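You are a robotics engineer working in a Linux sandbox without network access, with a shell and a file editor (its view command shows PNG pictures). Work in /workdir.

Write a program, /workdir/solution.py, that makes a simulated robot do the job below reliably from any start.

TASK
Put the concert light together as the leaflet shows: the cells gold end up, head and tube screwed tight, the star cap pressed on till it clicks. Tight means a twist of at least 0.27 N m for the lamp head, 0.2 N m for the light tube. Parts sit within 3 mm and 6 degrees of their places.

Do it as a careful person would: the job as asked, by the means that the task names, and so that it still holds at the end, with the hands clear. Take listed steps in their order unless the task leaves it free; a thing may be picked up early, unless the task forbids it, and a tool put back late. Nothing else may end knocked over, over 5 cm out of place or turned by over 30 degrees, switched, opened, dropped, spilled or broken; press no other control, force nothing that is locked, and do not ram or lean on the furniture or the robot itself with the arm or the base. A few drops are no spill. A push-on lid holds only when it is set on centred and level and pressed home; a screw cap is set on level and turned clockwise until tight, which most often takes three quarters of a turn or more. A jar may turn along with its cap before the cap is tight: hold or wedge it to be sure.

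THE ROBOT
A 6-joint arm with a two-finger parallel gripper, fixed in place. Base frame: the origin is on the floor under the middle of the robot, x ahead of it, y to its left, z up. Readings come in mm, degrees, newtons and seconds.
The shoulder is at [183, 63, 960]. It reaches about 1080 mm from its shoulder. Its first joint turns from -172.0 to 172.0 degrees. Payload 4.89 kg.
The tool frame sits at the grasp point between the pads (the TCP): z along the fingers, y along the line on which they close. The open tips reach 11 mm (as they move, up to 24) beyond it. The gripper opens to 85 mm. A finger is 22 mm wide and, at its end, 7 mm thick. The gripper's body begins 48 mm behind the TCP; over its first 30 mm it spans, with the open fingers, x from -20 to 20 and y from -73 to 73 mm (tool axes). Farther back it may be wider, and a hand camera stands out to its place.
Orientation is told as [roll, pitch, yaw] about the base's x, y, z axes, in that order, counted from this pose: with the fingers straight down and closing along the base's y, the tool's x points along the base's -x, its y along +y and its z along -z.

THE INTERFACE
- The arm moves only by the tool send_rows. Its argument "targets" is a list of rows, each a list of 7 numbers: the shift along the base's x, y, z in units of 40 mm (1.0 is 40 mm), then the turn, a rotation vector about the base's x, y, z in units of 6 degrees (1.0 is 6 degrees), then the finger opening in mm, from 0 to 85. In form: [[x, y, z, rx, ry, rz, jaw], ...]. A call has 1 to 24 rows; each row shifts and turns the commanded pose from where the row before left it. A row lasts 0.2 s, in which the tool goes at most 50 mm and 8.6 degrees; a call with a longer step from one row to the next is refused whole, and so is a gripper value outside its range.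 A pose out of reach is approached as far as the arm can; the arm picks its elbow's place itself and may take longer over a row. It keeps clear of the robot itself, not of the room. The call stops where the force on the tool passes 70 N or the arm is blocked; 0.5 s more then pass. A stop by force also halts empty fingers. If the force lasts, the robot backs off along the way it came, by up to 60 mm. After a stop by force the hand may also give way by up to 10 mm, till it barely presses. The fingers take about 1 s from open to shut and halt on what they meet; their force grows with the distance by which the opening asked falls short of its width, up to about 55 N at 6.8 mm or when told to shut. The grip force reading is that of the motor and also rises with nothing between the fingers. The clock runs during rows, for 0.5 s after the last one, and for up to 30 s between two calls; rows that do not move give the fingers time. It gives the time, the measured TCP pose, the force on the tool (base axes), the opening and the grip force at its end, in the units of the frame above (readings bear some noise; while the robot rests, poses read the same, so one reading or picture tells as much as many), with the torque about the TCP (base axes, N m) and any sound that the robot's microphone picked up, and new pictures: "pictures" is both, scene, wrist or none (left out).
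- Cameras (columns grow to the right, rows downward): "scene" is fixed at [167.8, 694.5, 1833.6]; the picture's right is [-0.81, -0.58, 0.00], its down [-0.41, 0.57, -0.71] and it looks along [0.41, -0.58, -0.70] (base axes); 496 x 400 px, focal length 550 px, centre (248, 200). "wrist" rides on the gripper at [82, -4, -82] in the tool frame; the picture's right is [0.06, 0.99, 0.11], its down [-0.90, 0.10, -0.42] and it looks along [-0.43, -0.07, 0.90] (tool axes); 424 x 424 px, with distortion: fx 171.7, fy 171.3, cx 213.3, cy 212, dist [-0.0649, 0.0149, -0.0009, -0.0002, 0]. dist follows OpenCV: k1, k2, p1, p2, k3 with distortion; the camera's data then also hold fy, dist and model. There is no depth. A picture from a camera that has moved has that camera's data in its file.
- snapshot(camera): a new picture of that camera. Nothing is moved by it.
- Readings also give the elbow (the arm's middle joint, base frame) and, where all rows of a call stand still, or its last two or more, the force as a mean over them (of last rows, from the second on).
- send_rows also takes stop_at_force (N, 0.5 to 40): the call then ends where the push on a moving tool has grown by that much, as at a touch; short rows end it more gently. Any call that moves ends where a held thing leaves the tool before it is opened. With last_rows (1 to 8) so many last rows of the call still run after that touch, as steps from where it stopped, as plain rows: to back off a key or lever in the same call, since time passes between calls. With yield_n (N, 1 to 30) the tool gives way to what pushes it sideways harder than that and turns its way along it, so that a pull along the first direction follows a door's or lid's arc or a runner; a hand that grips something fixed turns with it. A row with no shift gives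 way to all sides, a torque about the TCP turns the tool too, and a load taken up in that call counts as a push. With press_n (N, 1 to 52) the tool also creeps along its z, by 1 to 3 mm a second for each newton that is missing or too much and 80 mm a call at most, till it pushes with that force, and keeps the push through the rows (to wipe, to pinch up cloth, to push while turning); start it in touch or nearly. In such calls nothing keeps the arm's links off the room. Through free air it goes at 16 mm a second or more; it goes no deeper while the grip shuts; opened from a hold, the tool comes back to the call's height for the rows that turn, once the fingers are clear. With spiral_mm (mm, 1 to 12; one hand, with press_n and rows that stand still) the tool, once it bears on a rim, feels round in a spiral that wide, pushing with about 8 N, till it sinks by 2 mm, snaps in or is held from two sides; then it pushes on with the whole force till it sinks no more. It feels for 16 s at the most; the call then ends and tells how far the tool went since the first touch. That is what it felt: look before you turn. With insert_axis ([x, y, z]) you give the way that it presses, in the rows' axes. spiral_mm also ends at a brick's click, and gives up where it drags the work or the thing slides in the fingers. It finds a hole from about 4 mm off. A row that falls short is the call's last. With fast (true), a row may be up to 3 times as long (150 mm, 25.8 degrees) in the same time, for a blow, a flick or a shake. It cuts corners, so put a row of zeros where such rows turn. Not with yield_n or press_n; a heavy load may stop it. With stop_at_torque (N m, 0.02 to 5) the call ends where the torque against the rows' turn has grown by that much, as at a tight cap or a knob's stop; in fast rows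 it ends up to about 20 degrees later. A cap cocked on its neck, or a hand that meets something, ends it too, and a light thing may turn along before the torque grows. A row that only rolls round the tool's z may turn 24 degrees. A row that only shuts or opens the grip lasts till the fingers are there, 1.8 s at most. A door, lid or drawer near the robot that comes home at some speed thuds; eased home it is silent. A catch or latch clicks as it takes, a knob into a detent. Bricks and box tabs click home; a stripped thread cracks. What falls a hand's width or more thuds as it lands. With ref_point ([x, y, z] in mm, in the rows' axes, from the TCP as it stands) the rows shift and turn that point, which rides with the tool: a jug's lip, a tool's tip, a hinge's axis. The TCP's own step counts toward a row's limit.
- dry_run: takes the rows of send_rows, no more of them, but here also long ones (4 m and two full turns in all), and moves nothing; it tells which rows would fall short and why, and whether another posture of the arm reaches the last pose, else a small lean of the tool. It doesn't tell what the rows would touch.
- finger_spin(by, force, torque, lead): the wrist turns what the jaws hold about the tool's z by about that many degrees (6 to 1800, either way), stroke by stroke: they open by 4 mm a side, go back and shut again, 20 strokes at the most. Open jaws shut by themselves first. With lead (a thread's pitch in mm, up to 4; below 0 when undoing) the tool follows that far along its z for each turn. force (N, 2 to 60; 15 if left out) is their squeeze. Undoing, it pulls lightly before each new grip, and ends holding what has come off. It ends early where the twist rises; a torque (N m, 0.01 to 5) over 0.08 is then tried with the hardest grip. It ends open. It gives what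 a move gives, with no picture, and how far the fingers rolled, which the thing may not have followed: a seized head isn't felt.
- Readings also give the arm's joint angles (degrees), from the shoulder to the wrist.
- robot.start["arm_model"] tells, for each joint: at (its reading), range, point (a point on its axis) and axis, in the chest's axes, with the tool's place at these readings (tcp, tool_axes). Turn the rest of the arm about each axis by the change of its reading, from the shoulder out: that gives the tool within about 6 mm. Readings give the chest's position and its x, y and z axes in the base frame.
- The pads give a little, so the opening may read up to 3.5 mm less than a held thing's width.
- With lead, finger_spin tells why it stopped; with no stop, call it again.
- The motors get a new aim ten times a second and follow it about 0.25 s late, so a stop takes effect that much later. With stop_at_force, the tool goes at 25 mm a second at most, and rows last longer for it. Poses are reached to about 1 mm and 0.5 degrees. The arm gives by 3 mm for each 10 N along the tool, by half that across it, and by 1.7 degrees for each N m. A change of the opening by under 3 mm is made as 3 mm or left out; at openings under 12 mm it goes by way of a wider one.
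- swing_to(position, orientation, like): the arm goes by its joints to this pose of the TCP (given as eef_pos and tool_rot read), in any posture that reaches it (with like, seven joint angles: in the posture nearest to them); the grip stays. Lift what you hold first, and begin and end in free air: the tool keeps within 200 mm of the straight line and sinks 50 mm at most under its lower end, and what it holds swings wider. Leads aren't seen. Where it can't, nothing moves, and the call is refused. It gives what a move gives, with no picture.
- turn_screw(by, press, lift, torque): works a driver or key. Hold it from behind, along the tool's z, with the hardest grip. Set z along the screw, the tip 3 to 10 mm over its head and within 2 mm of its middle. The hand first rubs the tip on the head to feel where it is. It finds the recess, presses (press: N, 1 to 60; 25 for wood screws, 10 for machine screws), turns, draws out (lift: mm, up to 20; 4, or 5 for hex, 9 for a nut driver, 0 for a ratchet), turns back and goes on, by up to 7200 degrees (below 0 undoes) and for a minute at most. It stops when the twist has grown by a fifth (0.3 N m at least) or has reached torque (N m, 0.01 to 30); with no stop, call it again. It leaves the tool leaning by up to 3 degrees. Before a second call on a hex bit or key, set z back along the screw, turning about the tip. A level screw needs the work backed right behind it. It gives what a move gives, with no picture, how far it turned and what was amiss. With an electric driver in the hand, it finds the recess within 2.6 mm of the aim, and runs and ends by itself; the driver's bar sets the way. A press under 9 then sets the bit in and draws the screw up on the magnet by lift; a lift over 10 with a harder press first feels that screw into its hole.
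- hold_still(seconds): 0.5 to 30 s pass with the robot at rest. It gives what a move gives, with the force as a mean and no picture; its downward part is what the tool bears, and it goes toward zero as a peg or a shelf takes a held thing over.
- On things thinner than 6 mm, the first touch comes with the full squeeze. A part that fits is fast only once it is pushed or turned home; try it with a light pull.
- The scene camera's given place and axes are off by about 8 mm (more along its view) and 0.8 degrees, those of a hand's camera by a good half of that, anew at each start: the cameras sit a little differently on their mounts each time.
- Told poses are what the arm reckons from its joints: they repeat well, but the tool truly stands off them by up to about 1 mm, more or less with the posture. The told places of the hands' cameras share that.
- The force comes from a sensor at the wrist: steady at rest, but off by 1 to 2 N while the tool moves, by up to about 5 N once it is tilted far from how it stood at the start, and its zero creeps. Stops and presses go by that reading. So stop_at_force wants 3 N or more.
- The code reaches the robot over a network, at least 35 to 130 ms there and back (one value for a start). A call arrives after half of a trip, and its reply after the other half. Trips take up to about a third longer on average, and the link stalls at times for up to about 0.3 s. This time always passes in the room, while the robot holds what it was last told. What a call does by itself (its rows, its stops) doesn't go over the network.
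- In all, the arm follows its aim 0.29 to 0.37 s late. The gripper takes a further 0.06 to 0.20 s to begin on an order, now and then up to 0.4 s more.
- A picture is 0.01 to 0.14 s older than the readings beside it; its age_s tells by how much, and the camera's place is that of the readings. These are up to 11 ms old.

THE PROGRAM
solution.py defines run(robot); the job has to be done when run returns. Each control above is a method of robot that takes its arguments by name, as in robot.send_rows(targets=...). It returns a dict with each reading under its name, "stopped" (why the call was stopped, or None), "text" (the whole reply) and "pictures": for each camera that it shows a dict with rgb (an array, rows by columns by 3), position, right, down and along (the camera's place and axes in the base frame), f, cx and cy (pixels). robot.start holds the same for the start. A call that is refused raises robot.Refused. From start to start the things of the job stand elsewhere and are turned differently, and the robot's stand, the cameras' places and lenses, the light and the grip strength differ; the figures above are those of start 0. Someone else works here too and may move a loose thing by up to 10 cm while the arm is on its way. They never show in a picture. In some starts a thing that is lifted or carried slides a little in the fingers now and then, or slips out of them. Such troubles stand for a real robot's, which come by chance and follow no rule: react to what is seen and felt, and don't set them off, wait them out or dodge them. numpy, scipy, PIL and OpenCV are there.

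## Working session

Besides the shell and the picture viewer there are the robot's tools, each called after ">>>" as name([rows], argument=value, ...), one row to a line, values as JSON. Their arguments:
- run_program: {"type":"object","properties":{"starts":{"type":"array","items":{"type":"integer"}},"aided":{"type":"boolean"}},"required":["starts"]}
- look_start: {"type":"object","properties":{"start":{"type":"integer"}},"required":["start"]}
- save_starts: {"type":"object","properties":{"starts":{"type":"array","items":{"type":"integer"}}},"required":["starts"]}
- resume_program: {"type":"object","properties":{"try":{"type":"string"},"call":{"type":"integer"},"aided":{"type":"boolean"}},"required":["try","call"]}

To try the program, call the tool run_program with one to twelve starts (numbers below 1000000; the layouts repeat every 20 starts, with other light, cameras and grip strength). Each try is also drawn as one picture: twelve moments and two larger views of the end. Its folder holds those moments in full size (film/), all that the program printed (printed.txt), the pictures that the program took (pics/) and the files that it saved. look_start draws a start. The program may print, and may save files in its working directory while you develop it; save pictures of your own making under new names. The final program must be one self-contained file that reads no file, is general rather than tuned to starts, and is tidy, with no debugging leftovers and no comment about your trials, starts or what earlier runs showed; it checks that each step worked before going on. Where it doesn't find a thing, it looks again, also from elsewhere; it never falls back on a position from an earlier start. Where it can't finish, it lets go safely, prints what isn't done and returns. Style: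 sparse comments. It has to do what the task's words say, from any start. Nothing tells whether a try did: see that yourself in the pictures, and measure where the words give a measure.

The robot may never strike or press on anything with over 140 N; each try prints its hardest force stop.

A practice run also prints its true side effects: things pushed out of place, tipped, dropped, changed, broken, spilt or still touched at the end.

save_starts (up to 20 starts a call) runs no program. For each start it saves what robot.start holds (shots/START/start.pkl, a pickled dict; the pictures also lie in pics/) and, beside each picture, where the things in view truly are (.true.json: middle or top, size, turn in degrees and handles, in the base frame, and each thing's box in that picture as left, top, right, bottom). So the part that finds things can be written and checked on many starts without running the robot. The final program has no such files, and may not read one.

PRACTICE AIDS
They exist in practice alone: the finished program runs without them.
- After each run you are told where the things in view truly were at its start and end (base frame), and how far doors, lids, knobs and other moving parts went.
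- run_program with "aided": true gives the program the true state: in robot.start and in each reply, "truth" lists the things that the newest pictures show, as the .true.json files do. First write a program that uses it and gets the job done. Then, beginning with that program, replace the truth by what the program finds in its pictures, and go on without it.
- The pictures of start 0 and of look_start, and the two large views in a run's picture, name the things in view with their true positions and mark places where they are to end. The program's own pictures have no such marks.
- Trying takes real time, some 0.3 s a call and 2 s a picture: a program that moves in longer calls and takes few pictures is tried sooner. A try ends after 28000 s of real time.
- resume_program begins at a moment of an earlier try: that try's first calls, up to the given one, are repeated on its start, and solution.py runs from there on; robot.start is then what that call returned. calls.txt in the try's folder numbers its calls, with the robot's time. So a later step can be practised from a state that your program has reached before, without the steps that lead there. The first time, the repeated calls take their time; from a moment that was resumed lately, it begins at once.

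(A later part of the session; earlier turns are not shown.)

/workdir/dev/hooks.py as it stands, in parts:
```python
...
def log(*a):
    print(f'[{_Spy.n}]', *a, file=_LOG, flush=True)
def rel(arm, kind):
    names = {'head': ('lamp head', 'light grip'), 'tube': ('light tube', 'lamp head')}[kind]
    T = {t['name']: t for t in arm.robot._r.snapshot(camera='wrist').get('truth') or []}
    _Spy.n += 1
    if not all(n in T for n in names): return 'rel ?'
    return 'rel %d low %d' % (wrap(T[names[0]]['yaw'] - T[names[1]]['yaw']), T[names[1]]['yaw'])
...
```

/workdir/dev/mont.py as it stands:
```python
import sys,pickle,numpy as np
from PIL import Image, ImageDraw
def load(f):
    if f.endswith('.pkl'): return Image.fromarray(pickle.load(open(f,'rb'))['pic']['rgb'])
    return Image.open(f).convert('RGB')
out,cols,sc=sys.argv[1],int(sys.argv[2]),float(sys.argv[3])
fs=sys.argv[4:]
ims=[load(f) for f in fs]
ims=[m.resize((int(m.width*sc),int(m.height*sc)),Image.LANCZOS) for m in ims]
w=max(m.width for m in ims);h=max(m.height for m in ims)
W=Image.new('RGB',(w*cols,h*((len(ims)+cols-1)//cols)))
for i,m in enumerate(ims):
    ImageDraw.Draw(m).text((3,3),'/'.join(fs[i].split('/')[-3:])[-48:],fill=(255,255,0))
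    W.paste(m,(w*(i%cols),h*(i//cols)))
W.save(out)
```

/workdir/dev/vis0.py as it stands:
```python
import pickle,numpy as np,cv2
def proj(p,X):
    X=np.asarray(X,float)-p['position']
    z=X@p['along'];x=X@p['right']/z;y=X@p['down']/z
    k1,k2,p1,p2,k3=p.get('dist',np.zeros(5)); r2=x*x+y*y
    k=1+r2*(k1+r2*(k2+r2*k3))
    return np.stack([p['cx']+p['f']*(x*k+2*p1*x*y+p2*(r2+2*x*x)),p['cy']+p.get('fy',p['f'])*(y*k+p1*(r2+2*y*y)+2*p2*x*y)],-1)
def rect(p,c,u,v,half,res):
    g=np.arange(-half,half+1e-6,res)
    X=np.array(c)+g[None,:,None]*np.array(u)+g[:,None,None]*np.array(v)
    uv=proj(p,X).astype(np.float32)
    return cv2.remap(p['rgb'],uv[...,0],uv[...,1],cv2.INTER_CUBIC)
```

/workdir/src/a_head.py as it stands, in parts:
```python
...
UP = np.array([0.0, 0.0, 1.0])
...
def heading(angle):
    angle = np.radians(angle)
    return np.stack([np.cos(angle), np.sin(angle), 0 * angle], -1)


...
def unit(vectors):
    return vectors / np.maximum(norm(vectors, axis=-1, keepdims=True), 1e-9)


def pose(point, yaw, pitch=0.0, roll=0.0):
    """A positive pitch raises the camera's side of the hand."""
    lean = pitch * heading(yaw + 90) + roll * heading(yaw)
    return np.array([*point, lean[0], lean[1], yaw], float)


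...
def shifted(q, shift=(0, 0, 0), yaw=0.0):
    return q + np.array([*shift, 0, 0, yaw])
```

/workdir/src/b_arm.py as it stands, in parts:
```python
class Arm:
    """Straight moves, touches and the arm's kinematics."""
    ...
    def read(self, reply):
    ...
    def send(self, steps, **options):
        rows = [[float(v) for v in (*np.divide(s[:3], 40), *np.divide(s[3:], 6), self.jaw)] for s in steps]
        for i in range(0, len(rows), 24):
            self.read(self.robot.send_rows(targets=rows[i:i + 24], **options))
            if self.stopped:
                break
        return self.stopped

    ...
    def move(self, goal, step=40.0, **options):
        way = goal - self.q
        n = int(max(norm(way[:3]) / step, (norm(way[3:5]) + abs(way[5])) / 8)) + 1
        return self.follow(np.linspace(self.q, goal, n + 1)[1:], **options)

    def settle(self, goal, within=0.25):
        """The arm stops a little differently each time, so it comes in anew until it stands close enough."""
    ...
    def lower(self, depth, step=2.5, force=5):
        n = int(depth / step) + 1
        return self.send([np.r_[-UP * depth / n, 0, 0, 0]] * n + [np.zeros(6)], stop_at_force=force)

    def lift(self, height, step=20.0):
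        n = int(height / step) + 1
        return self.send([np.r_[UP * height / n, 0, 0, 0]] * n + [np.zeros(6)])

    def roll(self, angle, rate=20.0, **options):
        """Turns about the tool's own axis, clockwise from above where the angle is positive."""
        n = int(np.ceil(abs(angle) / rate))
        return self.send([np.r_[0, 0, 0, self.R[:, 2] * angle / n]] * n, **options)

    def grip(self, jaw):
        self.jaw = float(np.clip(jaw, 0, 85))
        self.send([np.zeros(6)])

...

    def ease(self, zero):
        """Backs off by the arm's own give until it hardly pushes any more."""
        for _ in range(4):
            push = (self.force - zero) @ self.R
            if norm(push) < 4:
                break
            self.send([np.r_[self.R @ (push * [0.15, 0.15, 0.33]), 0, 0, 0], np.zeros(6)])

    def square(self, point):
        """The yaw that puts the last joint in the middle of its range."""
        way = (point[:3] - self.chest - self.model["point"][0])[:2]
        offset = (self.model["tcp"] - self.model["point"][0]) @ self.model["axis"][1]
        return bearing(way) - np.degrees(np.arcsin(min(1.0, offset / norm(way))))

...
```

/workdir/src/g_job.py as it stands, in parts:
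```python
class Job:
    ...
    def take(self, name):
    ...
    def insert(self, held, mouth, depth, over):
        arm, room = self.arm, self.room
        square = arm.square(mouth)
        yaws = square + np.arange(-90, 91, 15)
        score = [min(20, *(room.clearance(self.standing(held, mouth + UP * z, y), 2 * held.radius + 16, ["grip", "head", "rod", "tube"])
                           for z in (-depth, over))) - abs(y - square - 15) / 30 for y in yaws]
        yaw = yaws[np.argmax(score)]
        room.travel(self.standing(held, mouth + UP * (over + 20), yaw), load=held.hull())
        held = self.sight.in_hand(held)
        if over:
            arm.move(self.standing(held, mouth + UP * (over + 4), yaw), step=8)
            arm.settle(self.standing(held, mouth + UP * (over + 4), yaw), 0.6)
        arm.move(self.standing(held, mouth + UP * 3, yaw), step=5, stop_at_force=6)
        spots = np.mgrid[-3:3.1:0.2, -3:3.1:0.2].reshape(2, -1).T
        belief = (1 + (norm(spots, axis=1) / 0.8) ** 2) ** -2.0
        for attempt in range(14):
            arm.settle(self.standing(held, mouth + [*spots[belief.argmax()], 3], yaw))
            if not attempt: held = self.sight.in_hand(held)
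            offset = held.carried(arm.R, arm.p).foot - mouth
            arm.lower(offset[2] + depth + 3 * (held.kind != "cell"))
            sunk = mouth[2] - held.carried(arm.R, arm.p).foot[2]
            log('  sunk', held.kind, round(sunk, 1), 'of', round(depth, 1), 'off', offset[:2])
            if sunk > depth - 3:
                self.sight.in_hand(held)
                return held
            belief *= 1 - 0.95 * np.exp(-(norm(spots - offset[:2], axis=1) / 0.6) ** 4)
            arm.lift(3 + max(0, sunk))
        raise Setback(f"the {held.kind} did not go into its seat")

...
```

```bash
cd /workdir && python - <<'E'
s=open('src/g_job.py').read()
s=s.replace("for attempt in range(14):","for attempt in range(30):")
s=s.replace("""            arm.lower(offset[2] + depth + 3 * (held.kind != "cell"))
""","""            zero = arm.feel()
            arm.lower(offset[2] + depth + 3 * (held.kind != "cell"))
""")
s=s.replace("""            belief *= 1 - 0.95""","""            arm.send([np.r_[-UP * 2, 0, 0, 0]] * 2)
            force, torque = arm.feel() - zero
            moment = 1000 * torque + np.cross(arm.p - mouth, force)
            log('     felt', force, np.array([-moment[1], moment[0]]) / force[2])
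            arm.lift(4)
            belief *= 1 - 0.95""")
open('src/g_job.py','w').write(s)
s=open('src/b_arm.py').read()
s=s.replace('''    def ease(self''','''    def feel(self, readings=3):
        """Force and torque, each as a mean."""
        felt = []
        for _ in range(readings):
            self.read(self.robot.hold_still(seconds=0.5))
            felt.append([self.force, self.torque])
        return np.mean(felt, axis=0)

    def ease(self''')
open('src/b_arm.py','w').write(s)
E
cat src/a_head.py src/b_arm.py src/c_room.py src/d_part.py dev/stub.py src/g_job.py dev/t4.py dev/hooks.py | sed 's/yaw = yaws\[np.argmax(score)\]/yaw = yaws[np.argmax(score)] - 86/' > solution.py
```

```text
(no output)
```

>>> resume_program(try="042_start6", call=181, aided=true)

```text
start 6: the program ran to its end; ended at 912 s after 496 calls; force stops 1, the hardest at 73 N; side effects: none; picture: runs/050_start6/film.png
truly, at the start (base frame, mm): slim cell middle [566.0, -13.0, 761.0], turned -122.0 degrees; slim cell middle [544.0, -45.0, 761.0], turned 80.0 degrees; slim cell middle [523.0, -78.0, 761.0], turned 67.0 degrees; glitter rod middle [500.0, -113.0, 786.0], turned 98.0 degrees; lamp head middle [820.0, -413.0, 757.0], turned 82.0 degrees; light tube middle [583.0, -546.0, 752.0], turned -43.0 degrees; star cap middle [526.0, -254.0, 744.0], turned -48.0 degrees
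truly, at the end (base frame, mm): glitter rod middle [500.0, -113.0, 786.0], turned 98.0 degrees; lamp head middle [633.0, -192.0, 838.0], turned -109.0 degrees; light tube middle [583.0, -546.0, 752.0], turned -43.0 degrees; star cap middle [526.0, -254.0, 744.0], turned -48.0 degrees; light grip middle [633.0, -192.0, 784.0], turned -58.0 degrees; cell holder middle [533.0, -62.0, 746.0], turned -124.0 degrees; leaflet middle [937.0, -129.0, 858.0], turned -107.0 degrees
```

```bash
cd /workdir; for r in runs/050*; do echo $r; cat $r/log.txt | sed 's/  */ /g; s/^\[[0-9]*\]//' ; echo; done
```

```text
runs/050_start6
 in hand head [ 0. 0.3 -0. ] tilt 0 
 in hand head [ 0.05 1.52 -0.5 ] tilt 0 
 in hand head [0.92 0.43 0.1 ] tilt 0 
 in hand head [0.97 1.01 0.6 ] tilt 0 
 sunk head -0.0 of 7.9 off [ 0.07 -0.05]
 felt [-1.17 -0.13 9.13] [-2.96 3.3 ]
 sunk head -0.1 of 7.9 off [-0.58 0.45]
 felt [-0.8 0.1 9.83] [-8.63 -3.44]
 sunk head -0.0 of 7.9 off [0.32 0.55]
 felt [-0.47 0.27 9.77] [-16.18 5.91]
 sunk head 0.1 of 7.9 off [-0.19 -0.39]
 felt [-0.57 -0.53 8.9 ] [-4.92 2.09]
 sunk head -0.0 of 7.9 off [ 1.08 -0.3 ]
 felt [-0.77 0.37 9.57] [-14.59 9.84]
 sunk head -0.1 of 7.9 off [ 0.67 -0.95]
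 felt [-1.07 0.73 9.07] [-14.2 1.62]
 sunk head -0.1 of 7.9 off [-0.79 -0.15]
 felt [-0.2 -0.2 8.27] [-12.07 -9.25]
 sunk head -0.0 of 7.9 off [ 0.26 -1.05]
 felt [-0.3 0.6 9.17] [-18.41 -0.7 ]
 sunk head -0.1 of 7.9 off [-0.03 0.86]
 felt [-0.27 0.4 9.13] [-15.7 0.2]
 sunk head -0.2 of 7.9 off [0.67 0.5 ]
 felt [-1.2 0.37 9.5 ] [-4.65 4.28]
 sunk head -0.0 of 7.9 off [-0.63 -1. ]
 felt [-1.07 0.77 9.23] [-15.41 1.63]
 sunk head 0.2 of 7.9 off [ 0.37 -0.4 ]
 felt [-1.1 -0.07 9.13] [-7.35 10.14]
 sunk head -0.3 of 7.9 off [-0.72 1.06]
 felt [-0.47 0.63 9.2 ] [-14.21 -8.91]
 sunk head -0.1 of 7.9 off [-1.63 0.61]
 felt [-0.8 0.17 9.5 ] [-1.91 -9.45]
 sunk head -0.1 of 7.9 off [0.87 1.31]
 felt [-1. 0.77 9.47] [-5.34 -2.42]
 sunk head -0.2 of 7.9 off [1.01 0.54]
 felt [-0.73 0.63 9.23] [-6.91 -0.93]
 sunk head -0.6 of 7.9 off [-1.34 -0.68]
 felt [-0.13 -0.3 0.5 ] [52.53 56.25]
 sunk head -0.7 of 7.9 off [-0.19 1.85]
 felt [-0.6 0.47 9.33] [-17.5 -0.21]
 sunk head -0.6 of 7.9 off [-0.49 -1.6 ]
 felt [-1.3 1. 9.8] [-2.8 -2.86]
 sunk head -0.6 of 7.9 off [1.82 0.36]
 felt [-0.67 0.5 9.1 ] [-18.34 6.29]
 sunk head -0.4 of 7.9 off [-1.23 0. ]
 felt [ 0.17 -0.73 8.67] [-16.11 -4.89]
 sunk head -0.6 of 7.9 off [ 1.42 -0.8 ]
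 felt [-1.3 0.9 9.33] [-2.66 -0.93]
 sunk head -0.4 of 7.9 off [ 0.62 -1.8 ]
 felt [-0.93 0.57 9.37] [-9.46 3.66]
 sunk head -0.3 of 7.9 off [0.32 1.45]
 felt [-0.57 0.23 9.47] [-16.68 6.98]
 sunk head -0.6 of 7.9 off [-1.59 1.31]
 felt [-0.67 -0.13 9.5 ] [-8.86 2.43]
 sunk head -0.7 of 7.9 off [-1.92 -0.45]
 felt [0.43 0.43 8.93] [6.01 0.99]
 sunk head 7.7 of 7.9 off [-1.09 -1.19]
 in hand head [1.26 0.45 1.09] tilt 0 
 start rel 119 low -92
 stroke 0.04 rel -180 low -93
 stroke 0.06 rel -120 low -93
 stroke 0.18 rel -41 low -112
 stroke 0.17 rel -46 low -46
 lean 9.4 [ 9. -9. -27.] tw 0.39 rel -54 low -49
 lean 9.6 [ 4. -13. -27.] tw 0.45 rel -54 low -53
 lean 9.7 [ -3. -19. -27.] tw 0.77 rel -54 low -55
 lean 10.3 [-16. -23. -27.] tw 0.85 rel -53 low -57
 lean 10.6 [-32. -25. -27.] tw 1.01 rel -53 low -58
 lean 11.5 [-51. -30. -27.] tw 1.2 rel -53 low -59
 lean 11.3 [-9. -4. 1.] tw 0.05 rel -53 low -59
 lean 12.3 [-18. -7. -25.] tw 0.21 rel -53 low -60
 rel -51 low -58
 cpu 3
```

```bash
cd /workdir && grep -n "done" runs/043_start18/log.txt | head -1; grep "fit_head.screw.lift" runs/043_start18/moves.txt | cut -c1-100; cat > dev/t6.py <<'E'
def run(robot):
    arm = Arm(robot); kind = 'head'
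    T = {t['name']: t for t in robot._r.snapshot(camera='wrist')['truth']}
    c = np.array(T['lamp head']['centre'])
    log('start', rel(arm, kind))
    q = pose(c + UP * 10, arm.square(c) + 90)
    arm.move(shifted(q, UP * 50)); arm.move(q, step=5); arm.settle(q, 0.5)
    zero = arm.force, arm.torque
    tw = lambda: round(-(arm.torque - zero[1]) @ arm.R[:, 2], 2)
    arm.grip(0)
    pivot = c - UP * 86
    side = heading(arm.q[5] + 40)
    for k in range(6):
        for _ in range(14):
            if -(arm.force - zero[0]) @ unit(side - arm.R[:, 2] * (side @ arm.R[:, 2])) > 8 or norm(arm.q[3:5]) > 10: break
            arm.send([np.r_[0, 0, 0, np.cross(UP, side) * 1.0], np.zeros(6)], ref_point=list(pivot - arm.p), press_n=30)
        arm.roll(12, 3, press_n=30)
        log('lean', round(norm(arm.q[3:5]), 1), ((arm.force - zero[0]) @ arm.R).round(), 'tw', tw(), rel(arm, kind))
    arm.move(pose(q[:3], arm.q[5]), step=4)
    arm.ease(zero[0])
    arm.grip(60); arm.lift(100); log(rel(arm, kind))
E
cat src/a_head.py src/b_arm.py dev/t6.py dev/hooks.py > solution.py
```

```text
39:[281]   done rel -54 low 65
283 fit_head.screw.lift 414.1 [652.1, -191.0, 898.4] [-0.5, 0.2, 23.4] F [-0.6, 0.2, -0.5] T [-0.04,
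```

>>> resume_program(try="043_start18", call=283, aided=true)

```text
start 18: the program ran to its end; ended at 449 s after 32 calls; force stops 0; side effects: none; picture: runs/051_start18/film.png
truly, at the start (base frame, mm): slim cell middle [534.0, 70.0, 759.0], turned -125.0 degrees; slim cell middle [551.0, 32.0, 759.0], turned -21.0 degrees; slim cell middle [568.0, -5.0, 759.0], turned -24.0 degrees; glitter rod middle [586.0, -45.0, 785.0], turned -175.0 degrees; lamp head middle [713.0, -74.0, 754.0], turned 75.0 degrees; light tube middle [526.0, -266.0, 749.0], turned 5.0 degrees; star cap middle [721.0, -298.0, 741.0], turned 96.0 degrees; cell holder middle [560.0, 14.0, 743.0], turned -65.0 degrees
truly, at the end (base frame, mm): glitter rod middle [586.0, -45.0, 785.0], turned -175.0 degrees; lamp head middle [655.0, -193.0, 839.0], turned -56.0 degrees; light tube middle [526.0, -266.0, 749.0], turned 5.0 degrees; star cap middle [721.0, -298.0, 741.0], turned 96.0 degrees; light grip middle [655.0, -193.0, 782.0], turned 8.0 degrees; cell holder middle [560.0, 14.0, 743.0], turned -65.0 degrees; leaflet middle [962.0, -152.0, 873.0], turned -90.0 degrees
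```

```bash
cd /workdir; for r in runs/051*; do echo $r; cat $r/log.txt | sed 's/  */ /g; s/^\[[0-9]*\]//' ; echo; done; for r in 019 020 021 022 023 024; do echo $r; cat runs/${r}_start12/{log,printed}.txt 2>/dev/null | sed 's/  */ /g' | head -40 | grep -o "tw [-0-9.]*\|rel [-0-9]*" | tr '\n' ' ' | sed 's/tw //g; s/ rel /@/g'; echo; done
```

```text
runs/051_start18
 start rel -54 low 65
 lean 5.6 [ 13. -3. -31.] tw 0.5 rel -61 low 62
 lean 5.7 [ 7. -5. -29.] tw 0.53 rel -65 low 55
 lean 6.8 [ 8. -9. -28.] tw 0.8 rel -68 low 48
 lean 6.8 [ 5. -11. -30.] tw 0.71 rel -70 low 39
 lean 6.6 [ 4. -12. -29.] tw 0.93 rel -71 low 28
 lean 6.6 [ 2. -13. -28.] tw 0.8 rel -73 low 19
 rel -64 low 8
 cpu 0

019
rel -123@-126@-133@-136@-138@-141 
020
rel -78@-78@-77@-56@-30@-5@21 
021
rel -79@-72@-64@-51@-33@-6@19 
022
rel -124@-123@-122@-121@-115@-107@-96 
023
rel -56@-56@-31@-5@20@44@69 
024
rel -64@-65@-63@-39@-13@12@37 
```

```bash
cd /workdir && python dev/mont.py pics/m1.png 6 0.75 runs/043_start7/00[0-5]*.pkl runs/042_start0/00[0-5]*.pkl runs/043_start19/00[0-5]*.pkl runs/042_start3/00[0-5]*.pkl
```

```text
(no output)
```

View /workdir/pics/m1.png

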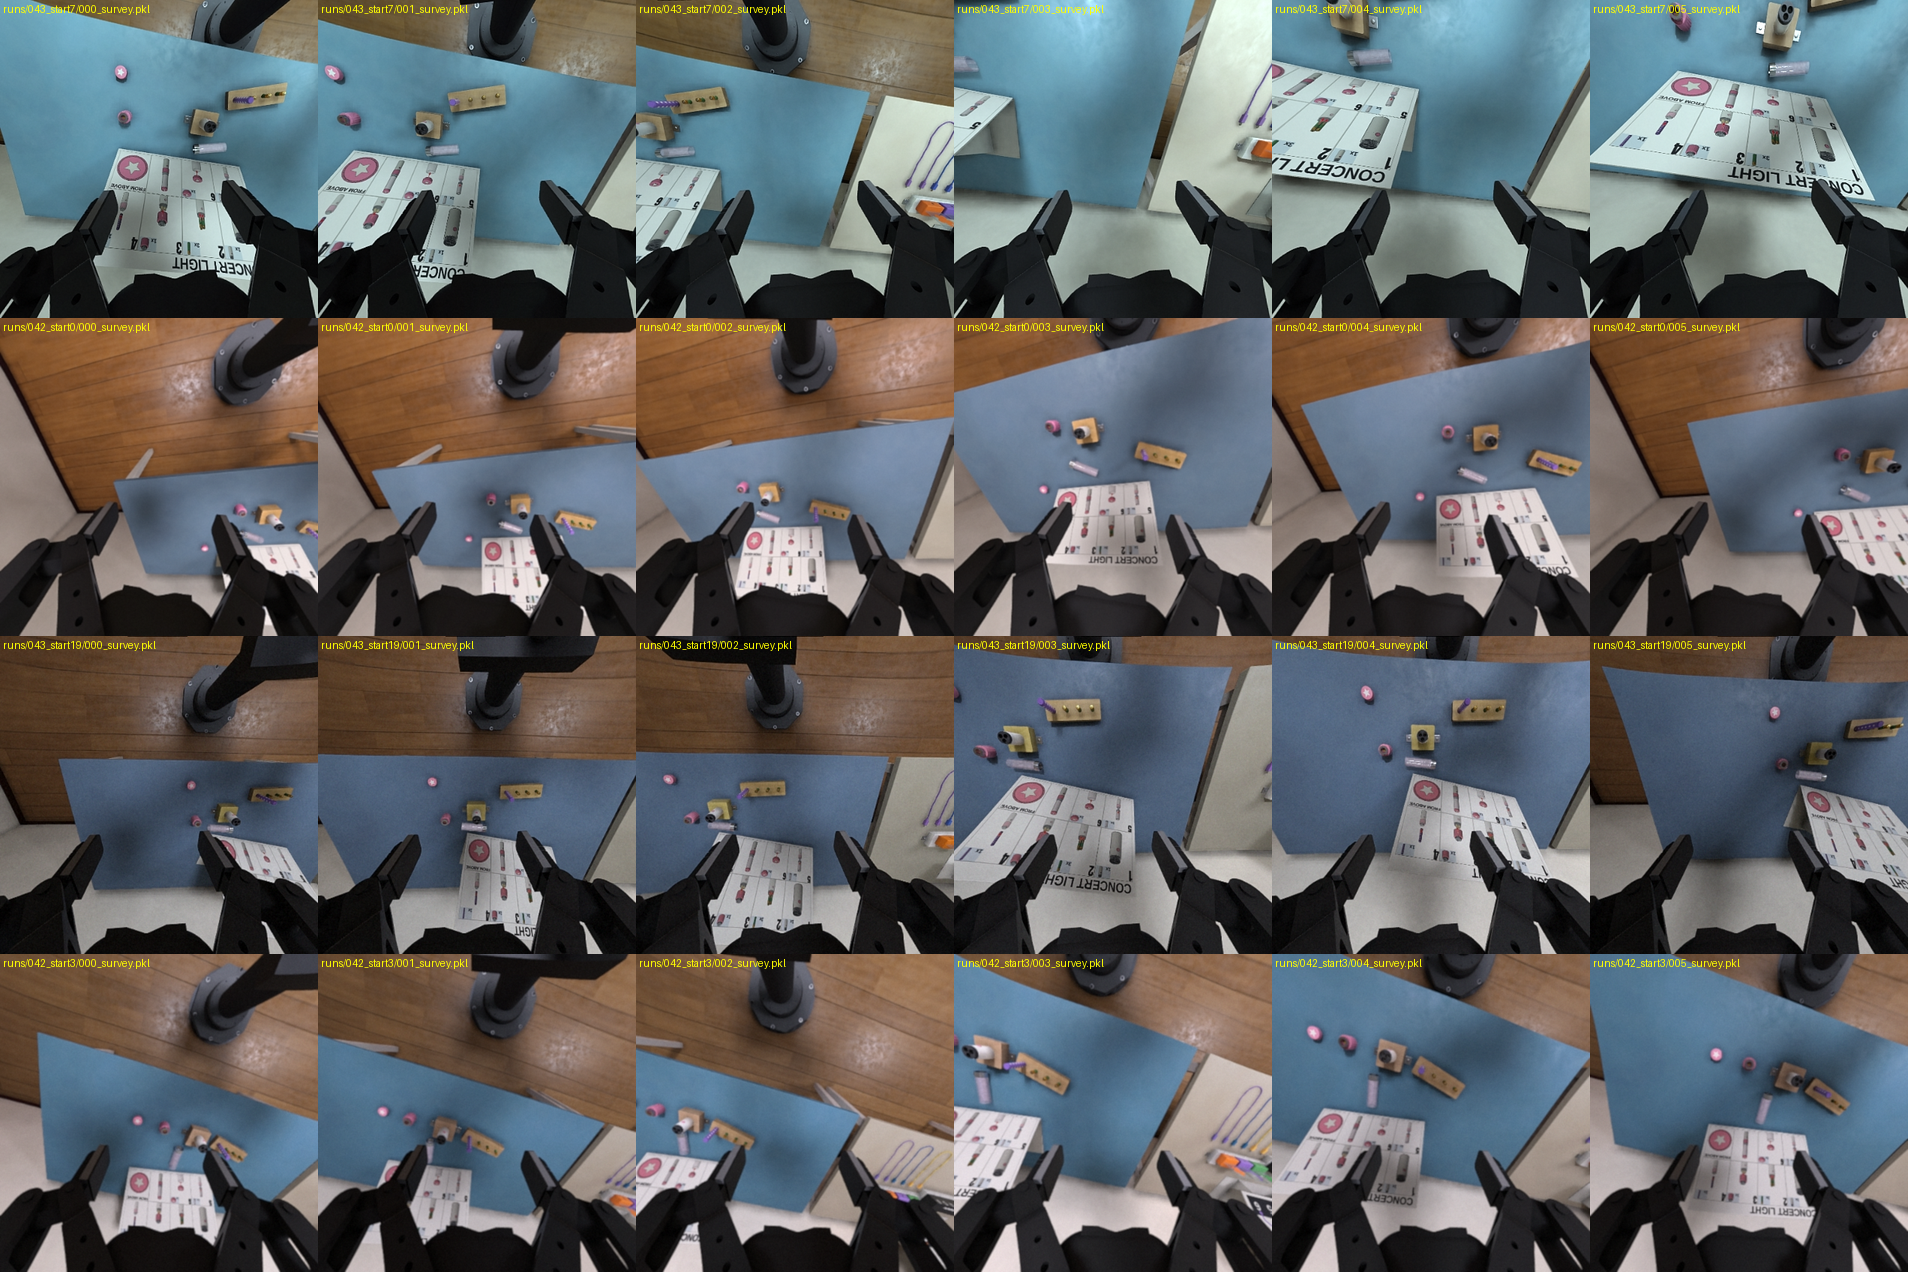

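```bash
cd /workdir && cat > dev/crop.py <<'E'
import sys,pickle,glob,numpy as np,cv2
sys.path.insert(0,'dev')
from vis0 import proj
from PIL import Image
def crop(f,name,half=40,sc=4,top=True):
    d=pickle.load(open(f,'rb'));p=d['pic']
    T=[t for t in d['truth'] if t['name']==name]
    if not T: return np.zeros((2*half*sc,2*half*sc,3),np.uint8)
    t=min(T,key=lambda t:np.linalg.norm(t['centre']-d['p']))
    c=np.array(t['centre'])
    if top: c[2]=t['foot_top_z'][1]-top
    u,v=proj(p,c)
    return cv2.resize(cv2.getRectSubPix(p['rgb'],(2*half,2*half),(round(u)+.5,round(v)+.5)),None,fx=sc,fy=sc,interpolation=cv2.INTER_CUBIC)
if __name__=='__main__':
    rows=[]
    for pat,name,top in (('fit_cell.measure','light grip',10),('fit_head.measure','light grip',10),('fit_cell.take.find','slim cell',10),('fit_head.take.find','lamp head',20),('fit_rod.measure','lamp head',20)):
        rows.append(np.hstack([crop(f,name,top=top) for r in sys.argv[1:] for f in sorted(glob.glob(f'runs/{r}/*{pat}*'))[:3]]))
    Image.fromarray(np.vstack(rows)).save('pics/m1.png')
E
python dev/crop.py 043_start7 042_start0
```

```text
(no output)
```

View /workdir/pics/m1.png

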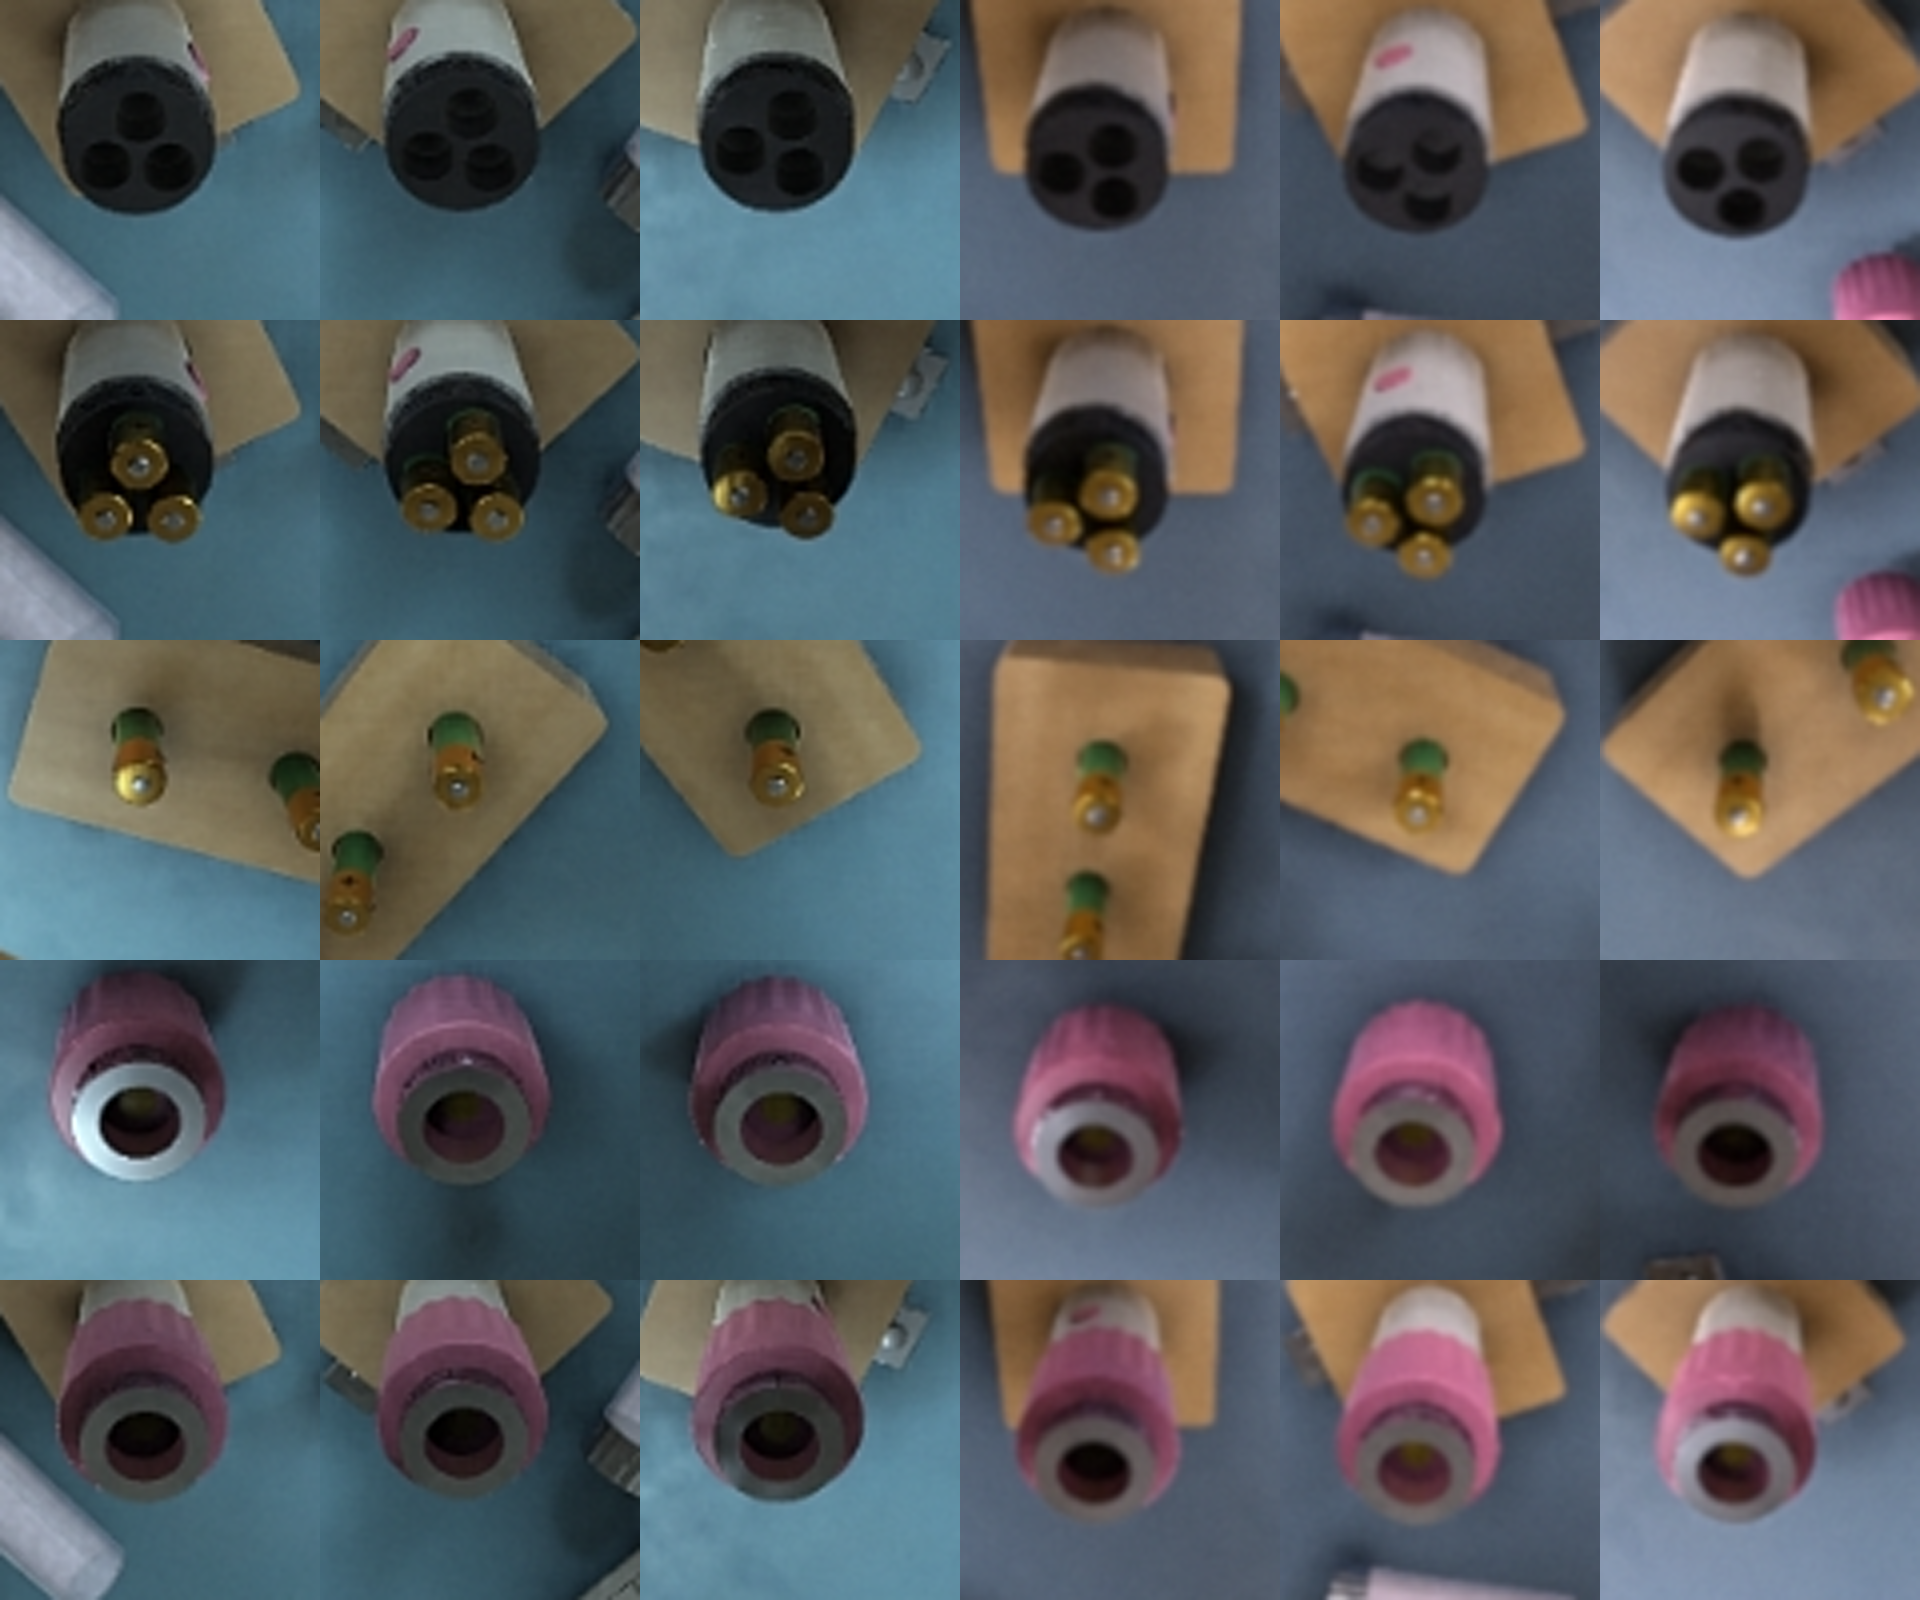

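```bash
cd /workdir && python - <<'E'
import sys;sys.path.insert(0,'dev')
from crop import *
rows=[]
R=['043_start7','042_start0']
for pat,name,top in (('fit_rod.take.find','glitter rod',25),('fit_tube.measure','lamp head',-20),('fit_tube.take.find','light tube',17),('fit_cap.measure','light tube',20),('fit_cap.take.find','star cap',9)):
    rows.append(np.hstack([crop(f,name,half=80,sc=2,top=top) for r in R for f in sorted(glob.glob(f'runs/{r}/*{pat}*'))[:3]]))
Image.fromarray(np.vstack(rows)).save('pics/m1.png')
rows=[]
for r in R:
  for pat,k in (('take.pick',1),('insert',1)):
    rows.append(np.hstack([crop(sorted(glob.glob(f'runs/{r}/*fit_{n.split()[1]}.{pat}*'))[k],n,half=95,sc=2,top=0) for n in ('slim cell','lamp head','glitter rod','light tube','star cap')]))
Image.fromarray(np.vstack(rows)).save('pics/m2.png')
E
```

```text
(no output)
```

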